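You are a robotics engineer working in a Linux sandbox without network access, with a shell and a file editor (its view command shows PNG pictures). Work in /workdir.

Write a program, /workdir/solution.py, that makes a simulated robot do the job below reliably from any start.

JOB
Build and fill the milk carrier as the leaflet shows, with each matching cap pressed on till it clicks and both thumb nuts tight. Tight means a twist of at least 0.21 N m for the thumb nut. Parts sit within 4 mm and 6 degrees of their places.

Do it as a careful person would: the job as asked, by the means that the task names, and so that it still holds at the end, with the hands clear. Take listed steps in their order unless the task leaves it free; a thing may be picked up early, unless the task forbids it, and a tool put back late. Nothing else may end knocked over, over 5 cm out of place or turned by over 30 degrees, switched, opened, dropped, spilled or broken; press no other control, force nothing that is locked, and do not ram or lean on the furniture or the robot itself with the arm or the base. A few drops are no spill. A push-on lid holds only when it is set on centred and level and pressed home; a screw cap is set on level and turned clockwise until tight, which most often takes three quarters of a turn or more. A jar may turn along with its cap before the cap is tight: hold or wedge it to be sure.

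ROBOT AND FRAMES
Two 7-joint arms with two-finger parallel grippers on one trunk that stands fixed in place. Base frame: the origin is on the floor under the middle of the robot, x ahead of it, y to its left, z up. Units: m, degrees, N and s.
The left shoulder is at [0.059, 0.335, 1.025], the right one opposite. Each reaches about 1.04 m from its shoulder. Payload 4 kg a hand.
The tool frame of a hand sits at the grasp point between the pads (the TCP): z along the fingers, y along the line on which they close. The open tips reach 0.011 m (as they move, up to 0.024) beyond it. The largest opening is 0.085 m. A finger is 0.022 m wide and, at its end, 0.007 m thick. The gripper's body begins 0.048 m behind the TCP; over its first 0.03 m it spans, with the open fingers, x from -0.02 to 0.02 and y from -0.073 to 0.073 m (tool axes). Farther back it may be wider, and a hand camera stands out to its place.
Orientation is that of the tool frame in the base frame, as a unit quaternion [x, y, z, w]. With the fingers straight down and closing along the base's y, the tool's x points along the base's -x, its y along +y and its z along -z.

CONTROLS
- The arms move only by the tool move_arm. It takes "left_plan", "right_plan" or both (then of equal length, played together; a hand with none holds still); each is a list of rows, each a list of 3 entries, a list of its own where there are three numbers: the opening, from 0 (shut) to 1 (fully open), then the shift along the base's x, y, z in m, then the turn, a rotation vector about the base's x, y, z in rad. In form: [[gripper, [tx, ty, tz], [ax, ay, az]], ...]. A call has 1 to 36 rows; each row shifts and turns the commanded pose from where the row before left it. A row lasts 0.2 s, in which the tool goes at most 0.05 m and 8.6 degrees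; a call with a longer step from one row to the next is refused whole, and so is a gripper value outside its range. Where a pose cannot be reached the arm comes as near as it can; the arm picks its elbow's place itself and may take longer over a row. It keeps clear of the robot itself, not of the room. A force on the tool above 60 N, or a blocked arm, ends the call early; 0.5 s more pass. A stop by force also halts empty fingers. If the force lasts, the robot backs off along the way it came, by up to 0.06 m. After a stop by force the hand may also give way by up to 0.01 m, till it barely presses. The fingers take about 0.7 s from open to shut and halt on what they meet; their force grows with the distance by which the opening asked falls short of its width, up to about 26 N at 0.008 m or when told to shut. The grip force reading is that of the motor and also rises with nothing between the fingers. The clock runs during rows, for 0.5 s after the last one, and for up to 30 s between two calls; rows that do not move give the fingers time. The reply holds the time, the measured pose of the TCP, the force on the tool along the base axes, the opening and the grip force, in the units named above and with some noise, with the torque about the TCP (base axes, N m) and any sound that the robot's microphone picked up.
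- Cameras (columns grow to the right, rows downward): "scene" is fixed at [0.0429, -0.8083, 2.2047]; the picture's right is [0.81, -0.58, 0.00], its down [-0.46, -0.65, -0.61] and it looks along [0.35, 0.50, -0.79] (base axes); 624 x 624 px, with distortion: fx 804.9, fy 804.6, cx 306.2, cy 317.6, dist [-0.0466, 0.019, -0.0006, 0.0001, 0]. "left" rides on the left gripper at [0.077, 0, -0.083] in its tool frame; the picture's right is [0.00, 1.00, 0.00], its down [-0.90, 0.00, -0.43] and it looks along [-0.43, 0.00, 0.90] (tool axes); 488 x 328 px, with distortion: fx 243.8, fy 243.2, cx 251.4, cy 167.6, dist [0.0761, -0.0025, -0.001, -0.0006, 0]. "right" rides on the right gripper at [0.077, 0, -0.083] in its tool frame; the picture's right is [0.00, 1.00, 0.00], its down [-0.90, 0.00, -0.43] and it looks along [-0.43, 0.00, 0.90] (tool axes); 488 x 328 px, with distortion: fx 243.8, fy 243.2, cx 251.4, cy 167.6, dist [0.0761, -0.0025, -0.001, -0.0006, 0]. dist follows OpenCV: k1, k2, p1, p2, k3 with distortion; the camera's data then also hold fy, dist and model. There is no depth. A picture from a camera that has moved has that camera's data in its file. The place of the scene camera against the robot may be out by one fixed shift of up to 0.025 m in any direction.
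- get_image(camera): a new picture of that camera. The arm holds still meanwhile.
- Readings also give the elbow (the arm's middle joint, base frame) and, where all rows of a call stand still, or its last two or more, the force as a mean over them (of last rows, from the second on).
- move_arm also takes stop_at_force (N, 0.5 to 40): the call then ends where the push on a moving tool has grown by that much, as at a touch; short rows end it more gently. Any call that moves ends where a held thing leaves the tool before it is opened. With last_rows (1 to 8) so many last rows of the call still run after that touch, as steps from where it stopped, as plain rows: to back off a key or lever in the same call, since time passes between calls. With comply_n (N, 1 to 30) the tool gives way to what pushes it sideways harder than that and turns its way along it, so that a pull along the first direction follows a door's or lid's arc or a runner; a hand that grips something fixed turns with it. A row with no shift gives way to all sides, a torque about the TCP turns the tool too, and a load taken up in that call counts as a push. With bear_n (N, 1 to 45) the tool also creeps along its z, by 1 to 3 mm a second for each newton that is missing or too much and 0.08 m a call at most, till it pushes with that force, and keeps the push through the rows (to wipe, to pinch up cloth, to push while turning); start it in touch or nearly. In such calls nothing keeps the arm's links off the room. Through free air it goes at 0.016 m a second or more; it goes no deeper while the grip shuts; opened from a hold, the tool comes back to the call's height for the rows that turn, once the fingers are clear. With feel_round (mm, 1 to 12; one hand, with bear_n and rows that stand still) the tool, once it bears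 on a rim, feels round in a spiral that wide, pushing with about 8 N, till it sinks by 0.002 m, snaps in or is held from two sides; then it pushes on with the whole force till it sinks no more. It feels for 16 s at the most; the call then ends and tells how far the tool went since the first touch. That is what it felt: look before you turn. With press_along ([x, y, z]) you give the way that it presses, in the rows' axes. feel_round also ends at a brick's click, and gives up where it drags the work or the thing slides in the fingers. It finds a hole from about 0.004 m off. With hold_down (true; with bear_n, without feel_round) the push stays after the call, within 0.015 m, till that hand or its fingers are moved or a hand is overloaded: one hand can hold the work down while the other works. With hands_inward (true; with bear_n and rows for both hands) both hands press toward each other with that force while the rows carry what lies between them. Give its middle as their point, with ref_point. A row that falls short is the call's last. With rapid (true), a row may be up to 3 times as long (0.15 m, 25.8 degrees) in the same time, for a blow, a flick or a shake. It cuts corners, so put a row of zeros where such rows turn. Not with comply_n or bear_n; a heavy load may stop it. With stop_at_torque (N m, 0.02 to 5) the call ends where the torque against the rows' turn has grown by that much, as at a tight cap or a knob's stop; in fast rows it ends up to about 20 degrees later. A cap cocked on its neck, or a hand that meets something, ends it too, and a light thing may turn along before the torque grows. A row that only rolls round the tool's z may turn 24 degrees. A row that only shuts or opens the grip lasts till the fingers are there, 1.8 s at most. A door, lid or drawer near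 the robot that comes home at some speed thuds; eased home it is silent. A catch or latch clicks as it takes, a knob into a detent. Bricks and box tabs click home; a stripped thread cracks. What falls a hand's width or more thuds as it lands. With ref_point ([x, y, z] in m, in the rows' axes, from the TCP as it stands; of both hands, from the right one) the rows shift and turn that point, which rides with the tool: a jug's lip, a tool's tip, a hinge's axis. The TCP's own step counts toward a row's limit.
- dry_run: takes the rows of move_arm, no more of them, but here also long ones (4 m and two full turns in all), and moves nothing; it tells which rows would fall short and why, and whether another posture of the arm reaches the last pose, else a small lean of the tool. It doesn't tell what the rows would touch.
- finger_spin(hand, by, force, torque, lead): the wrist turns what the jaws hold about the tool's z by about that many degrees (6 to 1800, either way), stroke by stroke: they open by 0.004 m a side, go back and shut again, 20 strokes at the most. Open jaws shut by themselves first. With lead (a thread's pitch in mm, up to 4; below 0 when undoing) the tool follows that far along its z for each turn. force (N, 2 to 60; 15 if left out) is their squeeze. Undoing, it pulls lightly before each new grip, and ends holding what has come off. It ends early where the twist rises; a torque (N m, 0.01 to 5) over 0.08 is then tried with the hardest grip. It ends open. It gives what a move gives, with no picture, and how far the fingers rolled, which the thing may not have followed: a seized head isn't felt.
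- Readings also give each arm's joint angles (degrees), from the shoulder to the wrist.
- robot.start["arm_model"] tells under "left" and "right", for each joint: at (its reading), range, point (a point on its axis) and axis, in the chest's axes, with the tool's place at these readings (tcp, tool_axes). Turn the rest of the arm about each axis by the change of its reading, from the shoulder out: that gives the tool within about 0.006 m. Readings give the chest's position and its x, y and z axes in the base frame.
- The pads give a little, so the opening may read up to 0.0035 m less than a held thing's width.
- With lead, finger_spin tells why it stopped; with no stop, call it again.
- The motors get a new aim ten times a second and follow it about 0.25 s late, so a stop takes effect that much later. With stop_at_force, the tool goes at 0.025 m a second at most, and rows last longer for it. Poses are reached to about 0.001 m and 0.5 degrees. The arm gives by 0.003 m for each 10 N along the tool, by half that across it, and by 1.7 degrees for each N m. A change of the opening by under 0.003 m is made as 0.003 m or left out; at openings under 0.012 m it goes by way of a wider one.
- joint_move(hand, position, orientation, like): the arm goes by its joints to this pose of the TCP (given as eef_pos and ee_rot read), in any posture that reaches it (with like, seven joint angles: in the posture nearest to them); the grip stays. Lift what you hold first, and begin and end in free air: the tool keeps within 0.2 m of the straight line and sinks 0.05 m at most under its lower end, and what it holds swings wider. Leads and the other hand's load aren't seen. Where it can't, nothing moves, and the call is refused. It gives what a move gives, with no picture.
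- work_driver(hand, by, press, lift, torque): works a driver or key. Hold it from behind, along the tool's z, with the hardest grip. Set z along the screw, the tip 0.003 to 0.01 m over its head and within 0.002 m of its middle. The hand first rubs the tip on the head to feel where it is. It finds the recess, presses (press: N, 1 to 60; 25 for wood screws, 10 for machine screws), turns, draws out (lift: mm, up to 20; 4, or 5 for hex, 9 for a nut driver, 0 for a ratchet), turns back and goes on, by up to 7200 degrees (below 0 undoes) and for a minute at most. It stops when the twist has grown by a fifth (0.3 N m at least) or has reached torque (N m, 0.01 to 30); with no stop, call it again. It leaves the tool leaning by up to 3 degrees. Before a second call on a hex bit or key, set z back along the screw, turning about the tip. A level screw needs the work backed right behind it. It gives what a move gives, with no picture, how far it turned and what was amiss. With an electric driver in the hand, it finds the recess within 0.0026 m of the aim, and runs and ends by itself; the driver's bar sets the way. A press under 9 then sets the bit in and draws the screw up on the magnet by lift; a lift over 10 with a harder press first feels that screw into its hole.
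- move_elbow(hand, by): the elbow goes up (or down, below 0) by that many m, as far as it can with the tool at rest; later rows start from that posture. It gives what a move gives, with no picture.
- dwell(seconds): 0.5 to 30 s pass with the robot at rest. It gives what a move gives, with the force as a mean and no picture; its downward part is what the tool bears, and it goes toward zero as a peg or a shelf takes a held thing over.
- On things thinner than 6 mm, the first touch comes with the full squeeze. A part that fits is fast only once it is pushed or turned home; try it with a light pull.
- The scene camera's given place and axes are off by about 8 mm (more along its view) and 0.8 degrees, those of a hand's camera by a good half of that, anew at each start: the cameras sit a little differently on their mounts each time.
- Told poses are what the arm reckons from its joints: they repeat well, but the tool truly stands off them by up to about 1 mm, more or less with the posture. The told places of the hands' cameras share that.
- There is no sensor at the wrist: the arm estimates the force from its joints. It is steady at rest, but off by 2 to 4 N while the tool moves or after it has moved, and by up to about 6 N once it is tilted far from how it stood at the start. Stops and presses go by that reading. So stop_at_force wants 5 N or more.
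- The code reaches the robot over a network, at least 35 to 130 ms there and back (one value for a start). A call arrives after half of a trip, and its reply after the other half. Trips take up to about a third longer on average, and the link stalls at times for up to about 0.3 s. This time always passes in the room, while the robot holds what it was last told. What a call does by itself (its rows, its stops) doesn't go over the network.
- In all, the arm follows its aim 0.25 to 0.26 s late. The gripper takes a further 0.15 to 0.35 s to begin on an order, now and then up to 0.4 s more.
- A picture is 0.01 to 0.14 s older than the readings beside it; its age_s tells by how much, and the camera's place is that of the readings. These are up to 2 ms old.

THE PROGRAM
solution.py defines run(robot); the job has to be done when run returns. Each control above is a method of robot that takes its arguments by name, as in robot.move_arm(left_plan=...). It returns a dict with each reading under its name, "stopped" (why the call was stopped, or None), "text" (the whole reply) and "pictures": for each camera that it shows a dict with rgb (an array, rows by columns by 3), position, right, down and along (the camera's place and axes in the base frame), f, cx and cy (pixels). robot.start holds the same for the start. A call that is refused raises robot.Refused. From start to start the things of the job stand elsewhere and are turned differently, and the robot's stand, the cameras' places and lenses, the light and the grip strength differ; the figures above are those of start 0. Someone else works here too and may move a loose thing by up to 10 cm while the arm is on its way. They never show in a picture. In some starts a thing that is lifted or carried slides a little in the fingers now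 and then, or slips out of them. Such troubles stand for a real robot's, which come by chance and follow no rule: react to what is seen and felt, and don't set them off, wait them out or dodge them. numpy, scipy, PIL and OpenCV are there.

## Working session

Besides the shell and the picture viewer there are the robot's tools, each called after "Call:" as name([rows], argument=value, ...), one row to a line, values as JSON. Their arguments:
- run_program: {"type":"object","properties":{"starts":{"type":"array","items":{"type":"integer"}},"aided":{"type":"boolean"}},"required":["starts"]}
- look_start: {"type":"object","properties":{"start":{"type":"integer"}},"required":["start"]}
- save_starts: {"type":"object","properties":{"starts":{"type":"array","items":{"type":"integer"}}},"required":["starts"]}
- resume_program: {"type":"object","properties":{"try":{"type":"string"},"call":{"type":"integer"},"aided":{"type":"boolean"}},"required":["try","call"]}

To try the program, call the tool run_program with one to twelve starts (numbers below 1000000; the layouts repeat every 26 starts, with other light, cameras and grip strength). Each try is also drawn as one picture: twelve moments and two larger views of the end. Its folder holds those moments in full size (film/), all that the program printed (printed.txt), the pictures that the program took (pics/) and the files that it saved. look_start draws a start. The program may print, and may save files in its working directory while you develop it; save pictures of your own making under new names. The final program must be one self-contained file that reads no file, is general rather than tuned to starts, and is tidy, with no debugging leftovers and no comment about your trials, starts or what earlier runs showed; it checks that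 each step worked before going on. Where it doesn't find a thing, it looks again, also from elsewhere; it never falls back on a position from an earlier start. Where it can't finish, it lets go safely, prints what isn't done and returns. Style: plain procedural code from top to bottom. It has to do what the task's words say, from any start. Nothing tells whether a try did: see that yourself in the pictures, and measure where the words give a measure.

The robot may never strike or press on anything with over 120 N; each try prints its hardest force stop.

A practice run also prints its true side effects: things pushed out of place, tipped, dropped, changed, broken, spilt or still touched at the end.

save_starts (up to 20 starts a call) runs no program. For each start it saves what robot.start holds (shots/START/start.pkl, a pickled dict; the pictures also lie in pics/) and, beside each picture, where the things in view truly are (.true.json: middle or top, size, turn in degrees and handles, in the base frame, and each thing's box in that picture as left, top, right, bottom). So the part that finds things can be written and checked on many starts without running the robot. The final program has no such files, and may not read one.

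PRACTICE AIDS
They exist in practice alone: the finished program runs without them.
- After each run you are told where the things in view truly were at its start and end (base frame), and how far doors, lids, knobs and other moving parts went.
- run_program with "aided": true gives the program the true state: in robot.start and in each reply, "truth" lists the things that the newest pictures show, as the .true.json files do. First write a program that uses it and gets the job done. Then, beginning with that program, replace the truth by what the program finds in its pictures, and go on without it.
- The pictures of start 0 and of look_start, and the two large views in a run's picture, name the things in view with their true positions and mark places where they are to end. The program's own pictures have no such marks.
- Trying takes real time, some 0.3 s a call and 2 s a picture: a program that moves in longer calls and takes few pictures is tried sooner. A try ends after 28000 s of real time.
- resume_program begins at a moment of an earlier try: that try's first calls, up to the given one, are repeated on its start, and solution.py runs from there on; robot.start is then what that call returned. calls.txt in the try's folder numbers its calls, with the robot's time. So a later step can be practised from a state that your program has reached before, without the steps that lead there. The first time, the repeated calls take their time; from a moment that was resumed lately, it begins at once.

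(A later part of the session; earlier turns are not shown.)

```bash
cd /workdir; cat src/b_models.py src/c_vision.py
```

```text
# ---------------------------------------------------------------- the things

# Each colour is a range of log(red / green), log(green / blue) and log brightness, against the table's grey.
COLOURS = {"grey": (-0.07, 0.07, -0.09, 0.09, -1.0, 0.55), "white": (-0.13, 0.12, -0.2, 0.15, 0.08, 9),
           "wood": (0.1, 0.36, 0.2, 0.5, -0.9, 9), "brown": (0.18, 0.45, 0.05, 0.3, -1.2, 0.3),
           "red": (0.42, 9, -0.15, 0.42, -1.6, 9), "green": (-9, -0.2, 0.12, 9, -1.2, 9),
           "olive": (-0.3, -0.03, 0.1, 0.5, -1.3, 0.5), "blue": (-9, -0.22, -9, -0.1, -1.2, 9),
           "yellow": (-0.1, 0.42, 0.55, 9, -0.6, 9), "cream": (-0.15, 0.3, 0.25, 9, 0.35, 9),
           "dark": (-9, 9, -9, 9, -9, -0.35)}


def colours(*names):
    return sum(2 ** list(COLOURS).index(name) for name in names)


def circle(radius, x=0.0, y=0.0, count=24):
    angles = np.arange(count) * 2 * np.pi / count
    return np.column_stack([x + radius * np.cos(angles), y + radius * np.sin(angles)])


def oblong(half_x, half_y, x=0.0, y=0.0, corner=0.0):
    cut = [(half_x, half_y - corner), (half_x - corner, half_y)] if corner else [(half_x, half_y)]
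    half = np.array(cut + [(-a, b) for a, b in cut[::-1]])
    return np.vstack([half, -half]) + [x, y]


def prism(outline, low, high, upright=False, ends=(0, 1), sides=True, spacing=0.004, shortest=0.0):
    """Points on the edges of a prism over a counter-clockwise outline; an upright one lies in the x-z plane.

    Each row holds the point, the edge's direction, the normals of its two faces and their widths.
    """
    outline = np.column_stack([outline, np.zeros(len(outline))])
    steps = np.roll(outline, -1, 0) - outline
    lengths, up = np.linalg.norm(steps, axis=1), np.array([0, 0, 1.0])
    normals = np.cross(unit(steps), up)
    lines = []
    for i, start in enumerate(outline):
        if lengths[i] > shortest:
            lines += [(start + up * (low, high)[end], steps[i], up * (2 * end - 1), normals[i],
                       np.ptp(outline @ normals[i]), high - low) for end in ends]
        if sides:
            lines.append((start + up * low, up * (high - low), normals[i - 1], normals[i], lengths[i - 1], lengths[i]))
    rows = []
    for start, step, first, second, *widths in lines:
        count = max(1, int(np.linalg.norm(step) / spacing))
        rows += [[*(start + step * (k + 0.5) / count), *unit(step), *first, *second, *widths] for k in range(count)]
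    rows = np.array(rows)
    if upright:
        rows[:, :12] = (rows[:, :12].reshape(-1, 4, 3)[:, :, [0, 2, 1]] * [1, -1, 1]).reshape(-1, 12)
    return rows


def ring(radius, height, count=12):
    return prism(circle(radius, count=count), height - 0.005, height, ends=(1,), sides=False)


def probes(*groups):
    """Points with the colours expected there, from (colours, points in plan, height).

    Colours below zero are ones that must not be there. Each group counts alike. The first point is the key one.
    On round things, x points to the camera.
    """
    return np.array([[x, y, z, tint, 1 / len(plan) / len(groups)] for tint, plan, z in groups for x, y in plan])


def kind(boxes, edges, samples=None, height=TABLE, symmetry=0):
    """`height` is that of its frame on the table, `symmetry` the turn after which it looks the same, 0 for round things."""
    edges = np.vstack(edges)
    return {"boxes": np.array(boxes), "edges": edges, "probes": samples, "height": height, "symmetry": symmetry,
            "radius": np.linalg.norm(edges[:, :2], axis=1).max()}


def cross_edges(places, y0, y1, z, count):
    """Short edges across a board at these places on each side of its middle, closely sampled so that they weigh against its long ones."""
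    return np.array([[s * x, y, z, 0, 1, 0, 0, 0, 1, 0, 0, -1, 1, 1]
                     for x in places for s in (-1, 1) for y in np.linspace(y0 + 0.0015, y1 - 0.0015, count)])


def board(length, thickness, height, slots=()):
    return kind([box(-length / 2, length / 2, -thickness / 2, thickness / 2, 0, height)],
                [prism(oblong(length / 2, thickness / 2), 0, height),
                 cross_edges([length / 2, *slots], -thickness / 2, thickness / 2, height, 9)], symmetry=np.pi)


def end_board():
    boxes = [box(-0.083, 0.083, -0.005, 0.005, 0, 0.079), box(-0.0242, 0.0242, -0.005, 0.005, 0.079, 0.16)]
    half = [(0.083, 0), (0.083, 0.079), (0.0242, 0.166)]
    edges = [prism(half + [(-x, z) for x, z in half[::-1]], -0.005, 0.005, True)]
    edges[0] = edges[0][(edges[0][:, 2] < 0.162) | (np.abs(edges[0][:, 0]) > 0.011)]
    for s in (-1, 1):
        boxes += [beam([s * 0.0623, 0, 0.065], [s * 0.0038, 0, 0.152], [0, 0.005, 0, 0.025]),
                  box(s * 0.01, s * 0.0242, -0.005, 0.005, 0.16, 0.166), box(s * 0.0285, s * 0.0515, -0.005, 0.005, -0.012, 0),
                  box(s * 0.0075, s * 0.063, 0.005, 0.011, 0, 0.071), box(s * 0.075, s * 0.083, 0.005, 0.011, 0, 0.071)]
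        edges.append(prism(oblong(0.0277, 0.003, s * 0.0353, 0.008), 0, 0.071, ends=(1,), sides=False, shortest=0.01))
    edges += [cross_edges([x], -0.005, 0.005, z, 7) for x, z in ((0.01, 0.1603), (0.0101, 0.1633), (0.0242, 0.165), (0.083, 0.0783))]
    edges += [cross_edges([0.0831], -0.005, 0.011, 0.0005, 9), cross_edges([0.008, 0.063, 0.0757, 0.0815], 0.006, 0.011, 0.071, 4)]
    return kind(boxes, edges, height=TABLE + 0.012, symmetry=2 * np.pi)


def disc(radius, height, tint, hole=0.0):
    edges = [prism(circle(radius), 0, height)] + ([prism(circle(hole, count=8)[::-1], 0, height, ends=(1,), sides=False)] if hole else [])
    return kind(cylinder(radius, 0, height), edges,
                probes((tint, circle(0.65 * radius, count=8), height), (GREY, circle(radius + 0.016, count=12), 0.007)))


def pad_strips():
    """The light strips on the sides of the shut pads, with x toward the wrist and z toward the camera."""
    edges = np.vstack([prism(oblong(0.017, 0.0025, -0.0037, s * 0.00323), 0, 0.011, ends=(1,), sides=False, spacing=0.0015) for s in (-1, 1)])
    edges[:, 9:] = 0, 0, -1, 1, 1
    return kind([box(-0.024, 0.01, -0.005, 0.005, 0, 0.001)], [edges], symmetry=np.pi)


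GREY, WHITE, WOOD, BLUE, PAINT = colours("grey"), colours("white"), colours("wood"), colours("blue"), colours("red", "green")
MORTISES = [(x, y) for x in (-0.04, 0.04) for y in (-0.091, 0.091)]
ROD, ROD_TOP = 0.108, 0.193
SHEET, PADS = frame(tilt=(0, 30 * DEG)), frame(tilt=(0, 90 * DEG))
KINDS = {
    "floor": kind([box(-0.088, 0.088, -0.124, 0.124, -0.016, 0)]
                  + [box(-0.003, 0.003, y - 0.003, y + 0.003, 0, ROD_TOP) for y in (-ROD, ROD)],
                  [prism(oblong(0.088, 0.124, corner=0.01), -0.016, 0, ends=(1,), sides=False, shortest=0.02, spacing=0.005)]
                  + [prism(oblong(0.0125, 0.0056, *at)[::-1], -0.016, 0, ends=(1,), sides=False) for at in MORTISES],
                  probes((WOOD, np.vstack([[0, 0], oblong(0.078, 0.114, corner=0.05), oblong(0.078, 0.114)]), 0),
                         (-WOOD, oblong(0.1, 0.136, corner=0.05), -0.008), (colours("dark"), MORTISES, 0)),
                  TABLE + 0.016, np.pi),
    "rack": kind([box(-0.1, 0.1, -0.089, 0.182, 0, 0.02)],
                 [prism(oblong(0.1, 0.1355, y=0.0465), 0, 0.02, ends=(1,), sides=False, spacing=0.006)],
                 probes((colours("wood", "brown"), [(0, 0)] + [(x, y) for x in (-0.02, 0.02) for y in (0.11, 0.158)], 0.06),
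                        (colours("olive"), [(x, y) for x in (0, -0.07, 0.07) for y in (0.036, 0.07)], 0.07),
                        (WOOD, [(x, y) for x in (-0.092, 0.092) for y in (-0.08, -0.04, 0.02, 0.06)], 0.02),
                        (GREY, [(x, y) for x in (-0.118, 0.118) for y in (-0.07, 0, 0.06)] + [(-0.06, -0.1), (0.06, -0.1)], 0.01)),
                 symmetry=2 * np.pi),
    "table": kind([box(-0.4, 0.8, 0, 0.2, 0, 1.0), box(0, 0.8, -1.2, 0, -0.05, 0)],
                  [prism([(0, 0), (0, -0.8), (0.001, -0.001), (0.5, 0)], -0.001, 0, ends=(1,), sides=False, spacing=0.012)],
                  probes((GREY, [(0.025, -0.025), (0.15, -0.025), (0.3, -0.025), (0.45, -0.025)], 0),
                         (GREY, [(0.015, -0.1 * k) for k in range(1, 9)], 0),
                         (-GREY, [(0.1 * k, 0.012) for k in range(5)], 0),
                         (-GREY, [(-0.015, -0.1 * k) for k in range(1, 9)], 0)), symmetry=2 * np.pi),
    "leaflet": kind([SHEET @ box(0, 0.004, -0.21, 0.21, 0, 0.3)],
                    [prism([(0, 0.21), (0, -0.21), (0.001, -0.21), (0.001, 0.21)], 0, 0.001, ends=(1,), sides=False, shortest=0.1, spacing=0.008)],
                    probes((WHITE, [(0.007, 0.05 * k) for k in (0, -4, -3, -2, -1, 1, 2, 3, 4)], 0.012),
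                           (GREY, [(-0.012, 0.05 * k) for k in range(-4, 5)], 0),
                           (WHITE, [(0.03, -0.203), (0.03, 0.203)], 0.052), (GREY, [(0.02, -0.225), (0.02, 0.225)], 0.035)),
                    symmetry=2 * np.pi),
    "pads": pad_strips(),
    "end board": end_board(),
    "long divider": board(0.171, 0.012, 0.06, (0.013, 0.023)),
    "side board": board(0.171, 0.008, 0.07),
    "short divider": board(0.128, 0.006, 0.06),
    "block": kind([box(-0.026, 0.026, -0.0115, 0.0115, 0, 0.098), box(-0.006, 0.006, -0.006, 0.006, 0.098, 0.104)],
                  [prism(circle(0.004, count=16) + np.repeat(oblong(0.0228, 0.0087), 4, 0), 0.001, 0.099, ends=()),
                   prism(oblong(0.0267, 0.0126, corner=0.003), 0.001, 0.099, sides=False, spacing=0.002, shortest=0.01), ring(0.0085, 0.104, 20)],
                  probes((BLUE, np.vstack([[0, 0], oblong(0.02, 0.007)]), 0.04), (BLUE, oblong(0.02, 0.007), 0.099), (WHITE, [(0, 0)], 0.104),
                         (-BLUE, oblong(0.036, 0.022, corner=0.015), 0.11)), symmetry=np.pi),
    "bottle": kind(cylinder(0.027, 0, 0.1) + cylinder(0.022, 0.1, 0.116) + cylinder(0.0165, 0.116, 0.14),
                   [ring(0.0166, 0.1396, 36), prism(circle(0.0271), 0.043, 0.084, spacing=0.006), prism(circle(0.0268), 0.001, 0.04, ends=(0,), sides=False)],
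                   probes((PAINT, [(0.026, 0), (0.023, -0.013), (0.023, 0.013)], 0.052), (PAINT, [(0.026, 0), (0.017, -0.019), (0.017, 0.019)], 0.075),
                          (-PAINT, [(0.027, 0)], 0.015), (-PAINT, [(0.025, 0), (0, -0.034), (0, 0.034)], 0.1),
                          (WHITE | GREY, circle(0.012, count=6), 0.14), (WHITE, circle(0.012, count=6), 0.14))),
    "cap": disc(0.02, 0.016, PAINT),
    "nut": disc(0.014, 0.016, colours("yellow", "cream"), 0.0035),
    "bar": kind([box(-0.12, 0.12, -0.0085, 0.0085, 0, 0.016)],
                [prism(oblong(0.12, 0.0085), 0, 0.016)]
                + [prism(circle(0.004, x, count=8)[::-1], 0, 0.016, ends=(1,), sides=False) for x in (-ROD, ROD)],
                probes((colours("brown"), [(0.023 * k, 0) for k in (0, -5, -4, -3, -2, -1, 1, 2, 3, 4, 5)], 0.014),
                       (GREY, [(x, y) for x in (-0.09, 0, 0.09) for y in (-0.022, 0.022)], 0.008),
                       (GREY, [(-0.132, 0), (0.132, 0)], 0.008)), symmetry=np.pi),
}
# The boards in the rack: name, kind and the place of each one's foot.
RACK = [("short divider 1", "short divider", -0.068, 0.005), ("short divider 2", "short divider", -0.036, 0.005),
        ("long divider", "long divider", 0.0, 0.005), ("side board 1", "side board", 0.036, 0.005),
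        ("side board 2", "side board", 0.07, 0.005), ("end board 1", "end board", 0.11, 0.018), ("end board 2", "end board", 0.158, 0.018)]
PLAIN = ("long divider", "side board", "short divider", "bar")
LOOSE = {"block": 2, "bottle": 4, "bar": 1, "cap": 4, "nut": 2}


def add_thing(name, of_kind, where, on=None):
    THINGS[name] = {"kind": of_kind, "at": where, "on": on}


def members(name):
    """A thing and the parts that it carries, as the rack and the floor do."""
    return [name] + [part for part, thing in THINGS.items() if thing["on"] == name]


def set_frame(name, where):
    shift = where @ np.linalg.inv(THINGS[name]["at"])
    for part in members(name):
        THINGS[part]["at"] = shift @ THINGS[part]["at"]


def model_of(name):
    return KINDS[THINGS[name]["kind"]]


def boxes_of(names):
    return np.concatenate([NOTHING] + [THINGS[name]["at"] @ model_of(name)["boxes"] for name in names])


# ---------------------------------------------------------------- seeing

def make_view(camera, picture):
    view = {"camera": camera, "image": picture["rgb"].astype(np.float32), "told": np.eye(4), "hand": NOTHING,
            "lens": (picture["f"], picture["fy"], picture["cx"], picture["cy"], *picture["dist"])}
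    view["told"][:3] = np.column_stack([picture[key] for key in ("right", "down", "along", "position")])
    if camera in SIDES:
        view["tool"] = tool(camera)
        view["tool"][:3, :3] = view["told"][:3, :3] @ CAMERA_AXES.T
        view["told"][:3, 3] = placed(view["tool"], CAMERA_AT)
        view["hand"] = view["tool"] @ hand_boxes(float(np.clip(reading(camera, "opening"), 0, WIDEST)))[6:]
    return view


def snap(camera):
    view = make_view(camera, STATE["robot"].get_image(camera=camera)["pictures"][camera])
    if camera in SIDES and HANDS[camera]["holds"]:
        THINGS[HANDS[camera]["holds"]]["at"] = view["tool"] @ HANDS[camera]["grip"]
    return view


def moved(where, twist):
    """The frame shifted and turned in its own axes."""
    step = np.eye(4)
    step[:3, :3], step[:3, 3] = cv2.Rodrigues(np.array(twist[3:], float))[0], twist[:3]
    return where @ step


def eye_of(view):
    return moved(view["told"], HANDS[view["camera"]]["mount"]) if view["camera"] in SIDES else view["told"]


def project(view, points, eye=None):
    """The pixels of points, and whether they lie in the picture."""
    eye = eye_of(view) if eye is None else eye
    local = (points - eye[:3, 3]) @ eye[:3, :3]
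    fx, fy, cx, cy, k1, k2, p1, p2, k3 = view["lens"]
    x, y = local[..., 0] / np.maximum(local[..., 2], 0.005), local[..., 1] / np.maximum(local[..., 2], 0.005)
    r = np.minimum(x * x + y * y, 3.0)
    scale = 1 + r * (k1 + r * (k2 + r * k3))
    u = fx * (x * scale + 2 * p1 * x * y + p2 * (r + 2 * x * x)) + cx
    v = fy * (y * scale + 2 * p2 * x * y + p1 * (r + 2 * y * y)) + cy
    (rows, columns), rim = view["image"].shape[:2], view.get("rim", 3)
    return np.stack([u, v], -1), (local[..., 2] > 0.02) & (u > rim) & (u < columns - 1 - rim) & (v > rim) & (v < rows - 1 - rim)


def tints(view):
    logs = np.log(cv2.GaussianBlur(view["image"], (0, 0), 0.8) + 4)
    return np.dstack([logs[..., 0] - logs[..., 1], logs[..., 1] - logs[..., 2], logs[..., 1]])


def table_grey(views):
    """The most common nearly neutral tint of middling brightness."""
    samples = np.vstack([tints(view)[::3, ::3].reshape(-1, 3) for view in views])
    samples = samples[(np.abs(samples - [0.02, 0.06, 4.65]) < [0.16, 0.16, 0.55]).all(1)]
    grey = np.median(samples, axis=0)
    for width in (0.08, 0.05, 0.04):
        grey = np.median(samples[(np.abs(samples - grey)[:, :2] < width).all(1)], axis=0)
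    return grey


def colour_map(view):
    """For each pixel, one bit for each colour that it may have."""
< truncated lines 263-278 >
...5), np.uint8))


def movables(but=()):
    return [name for name in THINGS if name not in ("table", "leaflet", *but)]


def probe(views, covers, samples, spots, is_round):
    """For a thing at each of the spots (x, y, z, yaw): in how many views each sample has its colour, and in how many it shows."""
    wanted = samples[:, 3].round().astype(int)
    hits, shown = np.zeros((2, len(spots), len(samples)))
    for view, cover in zip(views, covers):
        away = view["told"][:2, 3] - spots[:, :2]
        turn = np.exp(1j * (np.arctan2(away[:, 1:], away[:, :1]) if is_round else spots[:, 3:])) * (samples[:, 0] + 1j * samples[:, 1])
        points = spots[:, None, :3] + np.stack([turn.real, turn.imag, 0 * turn.real + samples[:, 2]], -1)
        pixels, inside = project(view, points)
        u, v = np.where(inside[..., None], pixels + 0.5, 0).astype(int).transpose(2, 0, 1)
        inside &= cover[v, u] < points[..., 2] + 0.001
        hits += inside & ((colour_map(view)[v, u] & np.abs(wanted) > 0) == (wanted > 0))
        shown += inside
    return hits, shown


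def candidates(of_kind, views, middle, radius, step=0.005, yaws=None):
    """Frames within the radius at which the colours fit this kind of thing, best first, with their scores."""
    model, covers = KINDS[of_kind], [cover_map(view, movables()) for view in views]
    samples, is_round = model["probes"], not model["symmetry"]
    if yaws is None:
        yaws = np.arange(0, model["symmetry"] or 0.1, min(1.5 * step / model["radius"], 20 * DEG))
    grid = np.mgrid[-radius:radius:step, -radius:radius:step].reshape(2, -1).T
    grid = grid[np.linalg.norm(grid, axis=1) < radius] + middle[:2]
    grid = np.column_stack([grid, np.full(len(grid), model["height"]), np.full(len(grid), yaws[len(yaws) // 2])])
    hits, shown = probe(views, covers, samples[:1], grid, is_round)
    grid = grid[(hits[:, 0] > 0.3 * shown[:, 0]) | (of_kind == "table")]
    spots, scores = [], []
    for yaw in yaws:
        spots.append(np.column_stack([grid[:, :3], np.full(len(grid), yaw)]))
        hits, shown = probe(views, covers, samples, spots[-1], is_round)
        scores.append(((hits + 0.1) / (shown + 0.2)) @ samples[:, 4])
    spots, scores = np.vstack(spots), np.concatenate(scores)
    while len(spots) and scores.max() > 0.55:
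        best = np.argmax(scores)
        yield frame(*spots[best]), scores[best]
        keep = np.linalg.norm((spots - spots[best])[:, :2], axis=1) > 0.025
        spots, scores = spots[keep], scores[keep]


def trace(view, name, span):
    """The points on a thing's edges that the view shows, their pixels and normals, and the contrast along each normal."""
    edges, where, eye = model_of(name)["edges"], THINGS[name]["at"], eye_of(view)
    points = placed(where, edges[:, :3])
    along, first, second = (edges[:, 3:12].reshape(-1, 3, 3) @ where[:3, :3].T).transpose(1, 0, 2)
    sight = eye[:3, 3] - points
    distance = np.linalg.norm(sight, axis=1)
    widths = np.column_stack([(first * sight).sum(1), (second * sight).sum(1)]) * edges[:, 12:] * view["lens"][0] / distance[:, None] ** 2
    outline = widths[:, 0] * widths[:, 1] < 0
    crease = (widths.min(1) > 2) & ((first * second).sum(1) < 0.87)
    pixels, inside = project(view, points)
    tangent = project(view, points + 0.001 * along)[0] - pixels
    keep = np.flatnonzero(inside & (outline | crease) & (np.linalg.norm(tangent, axis=1) > 0.3e-3 * view["lens"][0] / distance))
    if len(keep):
        keep = keep[~hidden(eye[:3, 3], points[keep], np.concatenate([boxes_of(movables([name])), view["hand"]]))]
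    if len(keep):
        keep = keep[~hidden(eye[:3, 3], points[keep], boxes_of([name]), 0.006)]
    if not len(keep):
        return None
    pixels, tangent = pixels[keep], unit(tangent[keep])
    normal = tangent[:, ::-1] * [-1, 1]
    half = int(4 * (np.clip(1.5 * span * view["lens"][0] / distance[keep].min(), 0, 45) + 4))
    line = pixels[:, None] + normal[:, None] * (np.arange(-half - 3, half + 4) / 4)[:, None]
    profile = sum(cv2.remap(view["image"], *(line + k * tangent[:, None]).astype(np.float32).transpose(2, 0, 1), cv2.INTER_CUBIC,
                            borderMode=cv2.BORDER_REPLICATE) for k in (-1, 0, 1)) / 3
    contrast = np.linalg.norm(profile[:, 6:] - profile[:, :-6], axis=2)
    level = cv2.blur(profile.mean(2), (25, 1))[:, 3:-3]
    return {"view": view, "points": edges[keep, :3], "pixels": pixels, "normal": normal, "contrast": contrast / (level + 30)}


def trace_all(views, name, span):
    """The traces of a thing and of the boards that it carries, with their points in its own frame."""
    traces = []
    for view, part in itertools.product(views, members(name)):
        seen = trace(view, part, span) if part == name or THINGS[part]["kind"] not in LOOSE else None
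        if seen:
            traces.append(dict(seen, points=placed(np.linalg.inv(THINGS[name]["at"]) @ THINGS[part]["at"], seen["points"])))
    return traces


def shifts(seen, where, eye=None):
    """How far along their normals the traced points lie, in pixels, with the thing at another frame."""
    return ((project(seen["view"], placed(where, seen["points"]), eye)[0] - seen["pixels"]) * seen["normal"]).sum(1)


def peaks(seen, near, width):
    """The place of the best edge within `width` pixels of `near` on each normal, and its weight."""
    contrast = seen["contrast"]
    half, rows = contrast.shape[1] // 2, np.arange(len(contrast))
    away = (np.arange(-half + 1, half) / 4 - near[:, None]) / width
    top = (contrast[:, 1:-1] >= contrast[:, 2:]) & (contrast[:, 1:-1] > contrast[:, :-2]) & (np.abs(away) < 1)
    merit = top * contrast[:, 1:-1] * (1 - 0.7 * away ** 2)
    index = np.argmax(merit, axis=1) + 1
    before, peak, after = contrast[rows, index - 1], contrast[rows, index], contrast[rows, index + 1]
    place = (index - half + 0.5 * (before - after) / np.minimum(before - 2 * peak + after, -1e-9)) / 4
    weight = (merit.max(1) > 0) * np.clip((peak - 0.04) / 0.15, 0, 1)
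    return np.where(weight > 0, place, near), weight


def edge_match(view, frames, points, normals, weights):
    """For each frame, how well the points lie on edges that run across their normals: near 1 on clear edges and 0 off them."""
    if "tensor" not in view:
        image = cv2.GaussianBlur(cv2.resize(view["image"], None, fx=3, fy=3, interpolation=cv2.INTER_CUBIC), (0, 0), 2)
        dy, dx = np.gradient(image, 1 / 3, axis=(0, 1))
        tensor = np.dstack([(dx * dx).sum(2), 2 * (dx * dy).sum(2), (dy * dy).sum(2)])
        usual = cv2.GaussianBlur(tensor[..., 0] + tensor[..., 2], (0, 0), 8) + (0.02 * (image.mean(2) + 30)) ** 2
        view["tensor"] = tensor / (2.5 * usual[..., None])
    pixels, inside = project(view, points @ frames[:, :3, :3].transpose(0, 2, 1) + frames[:, None, :3, 3])
    u, v = np.moveaxis(np.where(inside[..., None], 3 * pixels + 1.5, 0).astype(int), -1, 0)
    match = np.minimum((view["tensor"][v, u] * (normals[:, [0, 0, 1]] * normals[:, [0, 1, 1]])).sum(-1), 1.2)
    return (inside * match) @ weights / np.maximum(inside @ weights, 0.7 * weights.sum())


def on_table(name):
    """The ways in which a thing can move on the table, each scaled to move its edges by about one unit."""
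    model = model_of(name)
    return np.diag([1, 1, 0, 0, 0, 1 / model["radius"]])[[0, 1, 5] if model["symmetry"] else [0, 1]]


def align(name, views, span, ways=None, stiffness=None):
    """Move a thing's model onto its edges in the views, by up to `span` in each of the ways.

    Returns the share of its edge points that lie on edges and the uncertainty of each way.
    """
    ways = on_table(name) if ways is None else ways
    stiffness = np.full(len(ways), 0.3 / span) if stiffness is None else stiffness
    start, total = THINGS[name]["at"], np.zeros(len(ways))
    for coarse in (True, False):
        traces = trace_all(views, name, span if coarse else 0.001)
        if not traces:
            return 0.0, np.full(len(ways), span)
        slopes = [np.column_stack([shifts(seen, moved(start, (total + 1e-4 * way) @ ways)) for way in np.eye(len(ways))]) / 1e-4 for seen in traces]
        slope, step = np.vstack(slopes), np.zeros(len(ways))
        if coarse:
            count = min(len(ways), 3)
            steps = int(np.clip(span * np.percentile(np.abs(slope[:, :count]).max(1), 80), 2, 11 if count == 3 else 30))
            grid = np.array(list(itertools.product(np.linspace(-span, span, 2 * steps + 1), repeat=count)), np.float32)
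            merit = np.zeros(len(grid))
            for seen, part in zip(traces, slopes):
                few = slice(None, None, 1 + len(slope) // 500)
                contrast = np.tanh(seen["contrast"][few] / 0.25)
                index = np.clip(4 * grid @ part[few, :count].T.astype(np.float32) + contrast.shape[1] / 2, 0, contrast.shape[1] - 1)
                merit += contrast[np.arange(len(contrast)), index.astype(int)].sum(1)
            step[:count] = grid[np.argmax(merit * (1 - 0.03 * (grid ** 2).sum(1) / span ** 2))]
        for width in (2.5, 2.0) if coarse else (1.5, 1.5):
            place, weight = np.hstack([peaks(seen, part @ step, width) for seen, part in zip(traces, slopes)])
            for _ in range(4):
                trust = weight / (1 + ((place - slope @ step) / (0.3 * width)) ** 2)
                normal = slope.T @ (slope * trust[:, None]) + np.diag(stiffness ** 2)
                step = np.linalg.solve(normal, slope.T @ (trust * place) - stiffness ** 2 * total)
        total = total + step
        set_frame(name, moved(start, total @ ways))
    share = np.mean((weight > 0.3) * (np.abs(place - slope @ step) < 0.8)) * min(1, len(place) / 12)
    return share, 0.5 * np.sqrt(np.diag(np.linalg.inv(normal)))


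def search(of_kind, count, views, middle, radius, span=0.006, least=1.15, **grid):
    """The frames of up to `count` new things of a kind within the radius, whose colours and edges both fit."""
    tried = []
    for where, score in itertools.islice(candidates(of_kind, views, middle, radius, **grid), 2 * count + 4):
        add_thing("trial", of_kind, where)
        share = align("trial", views, span)[0]
        tried.append((score + share, THINGS.pop("trial")["at"]))
    taken, found = boxes_of(movables() if of_kind in LOOSE else []), []
    for merit, where in sorted(tried, key=lambda trial: -trial[0]):
        boxes = where @ KINDS[of_kind]["boxes"]
        if merit > least and len(found) < count and gaps(boxes[None], taken)[0] > -0.006:
            found.append(where)
            taken = np.concatenate([taken, boxes])
    return found


def search_edges(name, views, radius, turn, heights):
    """Look for a known thing around its last place by its edges alone, at these heights. Returns whether it was found."""
    start, model, tried = THINGS[name]["at"], model_of(name), []
    grid = np.mgrid[-radius:radius:0.002, -radius:radius:0.002].reshape(2, -1).T
    grid = np.array([frame(x, y) for x, y in grid if np.hypot(x, y) < radius])
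    for height in heights:
        level = frame(*start[:2, 3], height, yaw_of(start))
        set_frame(name, level)
        traces = trace_all(views, name, 0.001)
        few = slice(None, None, 1 + sum(len(seen["points"]) for seen in traces) // 240)
        for yaw in np.arange(-turn, turn, 0.003 / model["radius"]) if model["symmetry"] else [0]:
            frames = grid @ level @ frame(yaw=yaw)
            weights = [np.ones(len(seen["points"][few])) for seen in traces]
            merit = sum(edge_match(seen["view"], frames, seen["points"][few], seen["normal"][few], weight) * weight.sum()
                        for seen, weight in zip(traces, weights)) / (sum(map(len, weights)) + 20)
            tried.append((np.max(merit), frames[np.argmax(merit)]))
    best, most = start, 0.5
    twins = boxes_of([each for each in THINGS if each != name and model_of(each) is model])
    for _, where in sorted(tried, key=lambda trial: -trial[0])[:8]:
        set_frame(name, where)
        share = align(name, views, 0.003)[0]
        if share > most and gaps(boxes_of([name])[None], twins)[0] > -0.002:
            best, most = THINGS[name]["at"], share
    set_frame(name, best)
    return best is not start


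def paint_of(name, views):
    """Whether a bottle's label or a cap is red or green; None if the views don't show it."""
    spot = np.array([[*THINGS[name]["at"][:3, 3], 0]])
    samples = model_of(name)["probes"]
    samples = samples[samples[:, 3] == PAINT]
    covers = [cover_map(view, movables([name])) for view in views]
    red, green = (probe(views, covers, samples * [1, 1, 1, colours(paint) / PAINT, 1], spot, True)[0].sum() for paint in ("red", "green"))
    return "red" if red > 2 * green + 1 else "green" if green > 2 * red + 1 else None


def trace_pads(view, span):
    """The trace of the shut pads, at the depth at which they fit the view best."""
    options = []
    for depth in (0, -span / 2.5, span / 2.5):
        add_thing("pads", "pads", view["tool"] @ PADS @ frame(z=depth))
        options.append((align("pads", [view], span, np.eye(6)[:2])[0], trace(view, "pads", 0.001)))
    del THINGS["pads"]
    return max(options, key=lambda option: option[0])[1]


def calibrate(views):
    """Fit the mounts of the hands' cameras to the edges of the floor and of the shut pads."""
    blends = []
    for side in SIDES:
        own = [view for view in views if view["camera"] == side]
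        blends += [dict(view, image=np.mean([each["image"] for each in own], axis=0), hand=NOTHING) for view in own[:1]]
    for floor_span, pad_span in ((0.016, None), (0.002, 0.012), (0.002, 0.002), (0.001, 0.001)):
        floor, found = THINGS["floor"]["at"], []
        for view in views:
            if align("floor", [view], floor_span)[0] > 0.4:
                found.append((None, trace(view, "floor", 0.001)))
            THINGS["floor"]["at"] = floor
        found += [(view["tool"] @ PADS, trace_pads(view, pad_span)) for view in blends if pad_span]
        found = [(where, seen, *peaks(seen, np.zeros(len(seen["points"])), 1.5)) for where, seen in found if seen]

        def misfit(values):
            at, mount = moved(floor, values[12:] @ on_table("floor")), dict(zip(SIDES, values[:12].reshape(2, 6)))
            errors = [(shifts(seen, at if where is None else where, moved(seen["view"]["told"], mount[seen["view"]["camera"]])) - place) * weight
                      for where, seen, place, weight in found]
            return np.concatenate(errors + [values * ([100, 100, 100, 50, 50, 50] * 2 + [10] * 3)])

        values = np.concatenate([HANDS[side]["mount"] for side in SIDES] + [np.zeros(3)])
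        values = least_squares(misfit, values, loss="soft_l1", f_scale=0.3, x_scale=1e-3, max_nfev=25).x
        THINGS["floor"]["at"] = moved(floor, values[12:] @ on_table("floor"))
        for side, mount in zip(SIDES, values[:12].reshape(2, 6)):
            HANDS[side]["mount"] = mount
```

```bash
cd /workdir; sed -n 60,82p src/c_vision.py; cat src/d_plan.py
```

```text
    return grey


def colour_map(view):
    """For each pixel, one bit for each colour that it may have."""
    if "colours" not in view:
        tint = tints(view) - STATE.get(view["camera"] + " grey", table_grey([view]))
        view["colours"] = sum(2 ** bit * (cv2.inRange(tint, np.array(span[::2], float), np.array(span[1::2], float)) > 0)
                              for bit, span in enumerate(COLOURS.values()))
    return view["colours"]


def cover_map(view, names):
    """For each pixel, the height of the tallest known thing or finger that it shows."""
    cover = np.zeros(view["image"].shape[:2], np.float32)
    boxes = np.concatenate([boxes_of(names), view["hand"]])
    corners = (boxes[:, None, :3] @ np.array(list(itertools.product((-1, 1), (-1, 1), (-1, 1), (1,))))[..., None])[..., 0]
    pixels, tops = np.clip(project(view, corners)[0], -2000, 2000), corners[..., 2].max(1)
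    for i in np.argsort(tops):
        cv2.fillConvexPoly(cover, cv2.convexHull(pixels[i].round().astype(np.int32)), float(tops[i]))
    return cv2.dilate(cover, np.ones((5, 5), np.uint8))




# ---------------------------------------------------------------- planning

# For each kind: its width between the pads, the room left on each side of it, the height of the finger tips on it,
# the places along it and the leans at which it may be held, and how far it is lifted straight up.
LEANS = np.arange(-40, 46, 5)
GRIPS = {"end board": (0.01, 0.005, 0.136, (-0.034, -0.029, 0.029, 0.034), np.arange(-30, 31, 3), 0.024),
         "long divider": (0.012, 0.004, 0.037, (-0.045, -0.012, -0.006, 0, 0.006, 0.012, 0.045), np.arange(-30, 31, 3), 0.022),
         "side board": (0.008, 0.004, 0.04, np.arange(-0.04, 0.041, 0.01), LEANS, 0.022),
         "short divider": (0.006, 0.003, 0.03, (-0.03, -0.024, 0.024, 0.03), LEANS, 0.022),
         "block": (0.026, 0.006, 0.077, (0,), LEANS, 0.012),
         "bottle": (0.033, 0.007, 0.123, (0,), LEANS, 0.012),
         "cap": (0.04, 0.007, 0.003, (0,), LEANS, 0.012),
         "nut": (0.028, 0.007, 0.003, (0,), LEANS, 0.012),
         "floor": (0.006, 0.01, ROD_TOP - 0.022, (0,), LEANS, 0.0),
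         "bar": (0.017, 0.004, 0.003, np.arange(-0.06, 0.061, 0.02), LEANS, 0.012)}
CRUISE, HOVER, RAKE = TABLE + 0.16, 0.04, 0.07


def other(side):
    return SIDES[side == "left"]


def boxes_but(*names):
    return boxes_of([name for name in THINGS if name not in names])


def obstacles(side):
    """The boxes of the things that a hand doesn't hold, and of the other hand."""
    idle = HANDS[other(side)]
    return np.concatenate([boxes_but(HANDS[side]["holds"]), frame_of(idle["aim"]) @ hand_boxes(idle["opening"])])


def outline_of(side):
    """The boxes of a hand and of what it holds, in its tool frame."""
    hand = HANDS[side]
    if not hand["holds"]:
        return hand_boxes(hand["opening"])
    return np.concatenate([hand_boxes(GRIPS[THINGS[hand["holds"]]["kind"]][0]), hand["grip"] @ model_of(hand["holds"])["boxes"]])


def room(poses, outline, fixed, far=0.03):
    poses = np.atleast_2d(poses)
    return np.concatenate([[]] + [gaps(frames_of(poses[first:first + 200])[:, None] @ outline, fixed, far) for first in range(0, len(poses), 200)])


def lowest(poses, outline):
    boxes = frames_of(poses)[:, None] @ outline
    return (boxes[..., 2, 3] - np.abs(boxes[..., 2, :3]).sum(-1)).min(1)


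def within_reach(side, pose):
    """The pose, leaned and shifted sideways as little as it takes to bring it well within reach."""
    steps = np.diag([0.01, 0.01, 0, 0, 2 * DEG, 2 * DEG])
    for _ in range(60):
        trials = pose + np.vstack([np.zeros(6), steps, -steps])
        best = np.argmax(np.minimum(limits(side, trials) - 0.012, 0).sum(0))
        if best == 0:
            break
        pose = trials[best]
    return pose


def strain(side, path, outline, fixed):
    """By how much a path leaves the arm's reach or comes nearer to things than its ends make it."""
    poses = np.vstack([path[0], between(path, 0.012, 4 * DEG)])
    free, inside = room(poses, outline, fixed, 0.02), reach(side, poses)
    gone = np.concatenate([[0], np.cumsum(np.linalg.norm(np.diff(poses, axis=0) * [1, 1, 1, 0.05, 0.05, 0.05], axis=1))])
    needed = np.minimum(np.minimum(free[0] + 0.04 * gone, free[-1] + 0.04 * (gone[-1] - gone)), 0.02) - 0.002
    return np.maximum(needed - free, 0) + np.maximum(min(inside[0], inside[-1], 0) - 0.001 - inside, 0)


def route(side, goal):
    """Poses that lead a hand to the goal: up above the loose things, across and down again."""
    start, outline, fixed = HANDS[side]["aim"], outline_of(side), obstacles(side)
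    corners = np.array([start, (start + goal) / 2, goal])
    if np.linalg.norm((goal - start)[:2]) < 0.04 or lowest(corners, outline).min() > CRUISE:
        if not strain(side, [start, goal], outline, fixed).any():
            return [goal]
    best, least = None, np.inf
    for height in CRUISE + np.array([0, 0.045, 0.075, 0.11, 0.15]):
        via = corners
        for _ in range(2):
            via = np.array([within_reach(side, pose + UP * max(0, height - low)) for pose, low in zip(via, lowest(via, outline))])
        cost = strain(side, [start, *via, goal], outline, fixed).sum()
        if cost < least:
            best, least = via, cost
        if cost == 0:
            break
    dice = np.random.default_rng(1)
    for _ in range(400):
        if least == 0:
            break
        via = best + dice.normal(size=(3, 6)) * [0.02, 0.02, 0.02, 0.15, 0.06, 0.06] * dice.choice([0, 0, 0.3, 1, 2.5], (3, 1))
        cost = strain(side, [start, *via, goal], outline, fixed).sum() + np.maximum(CRUISE - 0.005 - lowest(via[1], outline)[0], 0)
        if cost < least:
            best, least = via, cost
    if strain(side, [start, *best, goal], outline, fixed).max() > 0.004:
        raise Trouble("no clear way for the " + side + " hand")
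    return [*best, goal]


def tips_at(where, lean, opening):
    """The tool frame with the finger tips at this frame's origin, pointing down and leaning toward its x."""
    return where @ frame(tilt=(0, -lean)) @ np.diag([1.0, -1, -1, 1]) @ frame(z=-tip_of(opening))


def grips_of(of_kind, leans=None):
    """Tool frames in the thing's own frame, and how awkward each is."""
    width, _, height, places, all_leans, _ = GRIPS[of_kind]
    flips = (0, np.pi) if KINDS[of_kind]["symmetry"] > np.pi else (0,)
    frames, costs = [], []
    for flip, place, lean in itertools.product(flips, places, (all_leans if leans is None else np.array(leans)) * DEG):
        tips = height + (0.011 if height < 0.01 else 0.004) * abs(np.sin(lean))
        frames.append(tips_at(frame(place, 0, tips, flip), lean, width))
        costs.append(0.006 * abs(lean - 5 * DEG) + 0.04 * abs(place))
    return np.array(frames), np.array(costs)


def turns_of(of_kind):
    """The turns about the upright after which a thing looks the same."""
    step = KINDS[of_kind]["symmetry"] or 15 * DEG
    return np.array([frame(yaw=yaw) for yaw in np.arange(0, 2 * np.pi - 0.01, step)])


def backed(where, distance):
    """Tool frames drawn back along their fingers."""
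    return where @ frame(z=-distance)


def rate(side, of_kind, paths, release, fixed):
    """How well a hand can follow each path of tool frames with the thing, and open and draw back at its frame number `release`."""
    width, spare = GRIPS[of_kind][:2]
    shape = paths.shape[:-3]
    paths = paths.reshape(-1, *paths.shape[-3:])
    frames = np.concatenate([paths, paths[:, [release]], backed(paths[:, [release]], 0.02), backed(paths[:, [release]], HOVER)], 1)
    poses = poses_of(side, frames).reshape(len(paths), -1, 6)
    inside = reach(side, poses.reshape(-1, 6)).reshape(len(paths), -1).min(1) - (np.ptp(poses[..., 3], axis=1) > np.pi)
    merit, good = np.full(len(paths), -np.inf), np.flatnonzero(inside > 0)
    if len(good):
        free = np.minimum(room(poses[good, :-3].reshape(-1, 6), hand_boxes(width), fixed, 0.01).reshape(len(good), -1).min(1),
                          room(poses[good, -3:].reshape(-1, 6), hand_boxes(width + 2 * spare), fixed, 0.01).reshape(len(good), -1).min(1))
        roll = np.abs(poses[good, 0, 3] - azimuth(side, poses[good, 0]))
        merit[good] = np.where(free > 0.0015, np.minimum(free, 0.007) + 0.25 * np.minimum(inside[good], 0.02) - 0.0006 * roll, -np.inf)
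    return merit.reshape(shape)


def plan(of_kind, where, ways, fixed, leans=None):
    """The best hand and grip to take a thing and lead it along one of the ways (lists of its frames); None if there is none."""
    (grips, costs), same = grips_of(of_kind, leans), turns_of(of_kind)
    starts = np.array([where, frame(z=GRIPS[of_kind][5]) @ where]) @ same[:, None]
    ways = np.concatenate([np.array(way) @ same[:, None] for way in ways])
    best = None
    for side in STATE["sides"]:
        taking = rate(side, of_kind, starts @ grips[:, None, None], 0, fixed)
        useful = np.flatnonzero(np.isfinite(taking.max(1)))
        if len(useful):
            giving = rate(side, of_kind, ways @ grips[useful, None, None], -1, fixed)
            merit = taking[useful].max(1) + giving.max(1) - costs[useful]
            i = np.argmax(merit)
            if merit[i] > (best["merit"] if best else -np.inf):
                turn = same[np.argmax(taking[useful[i]])]
                best = {"merit": merit[i], "side": side, "grip": turn @ grips[useful[i]],
                        "way": ways[np.argmax(giving[i])] @ np.linalg.inv(turn)}
    return best


def plan_seating(of_kind, where, seats, floor, fixed):
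    """A plan that brings a part to one of the seats. A nut needs an upright hand, to be turned."""
    ways = [floor @ np.array(way) for seat in seats for way in ways_to(of_kind, seat)]
    return plan(of_kind, where, ways, fixed, (0,) if of_kind == "nut" else None)


def ways_to(of_kind, seat):
    """The ways by which a part goes to its seat, as frames on the carrier's floor."""
    if of_kind == "end board":
        return [[seat @ frame(0, 0.02, 0.055), seat @ frame(z=0.028), seat]]
    if of_kind in ("long divider", "side board"):
        inward = frame(-0.45 * seat[0, 3], 0, 0.1)
        return [[inward @ seat @ frame(yaw=yaw), seat @ frame(z=0.094), seat] for yaw in (-28 * DEG, 28 * DEG)]
    return [[seat @ frame(z={"cap": 0.055, "bar": 0.05, "nut": 0.028}.get(of_kind, 0.094)), seat]]


BOTTLE_SEATS = [(x, y, "red" if x * y > 0 else "green") for x in (0.0355, -0.0355) for y in (0.0505, -0.0505)]
SEATS = {"end board": [frame(0, -0.091), frame(0, 0.091, yaw=np.pi)],
         "long divider": [frame(yaw=90 * DEG)],
         "side board": [frame(x, yaw=90 * DEG) for x in (0.069, -0.069)],
         "short divider": [frame(0, y) for y in (-0.018, 0.018)],
         "block": [frame(x) for x in (0.0355, -0.0355)],
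         "bottle": [frame(x, y) for x, y, _ in BOTTLE_SEATS],
         "cap": [frame(x, y, 0.128) for x, y, _ in BOTTLE_SEATS],
         "bar": [frame(z=0.16, yaw=90 * DEG)],
         "nut": [frame(0, y, 0.1815) for y in (-ROD, ROD)]}
```

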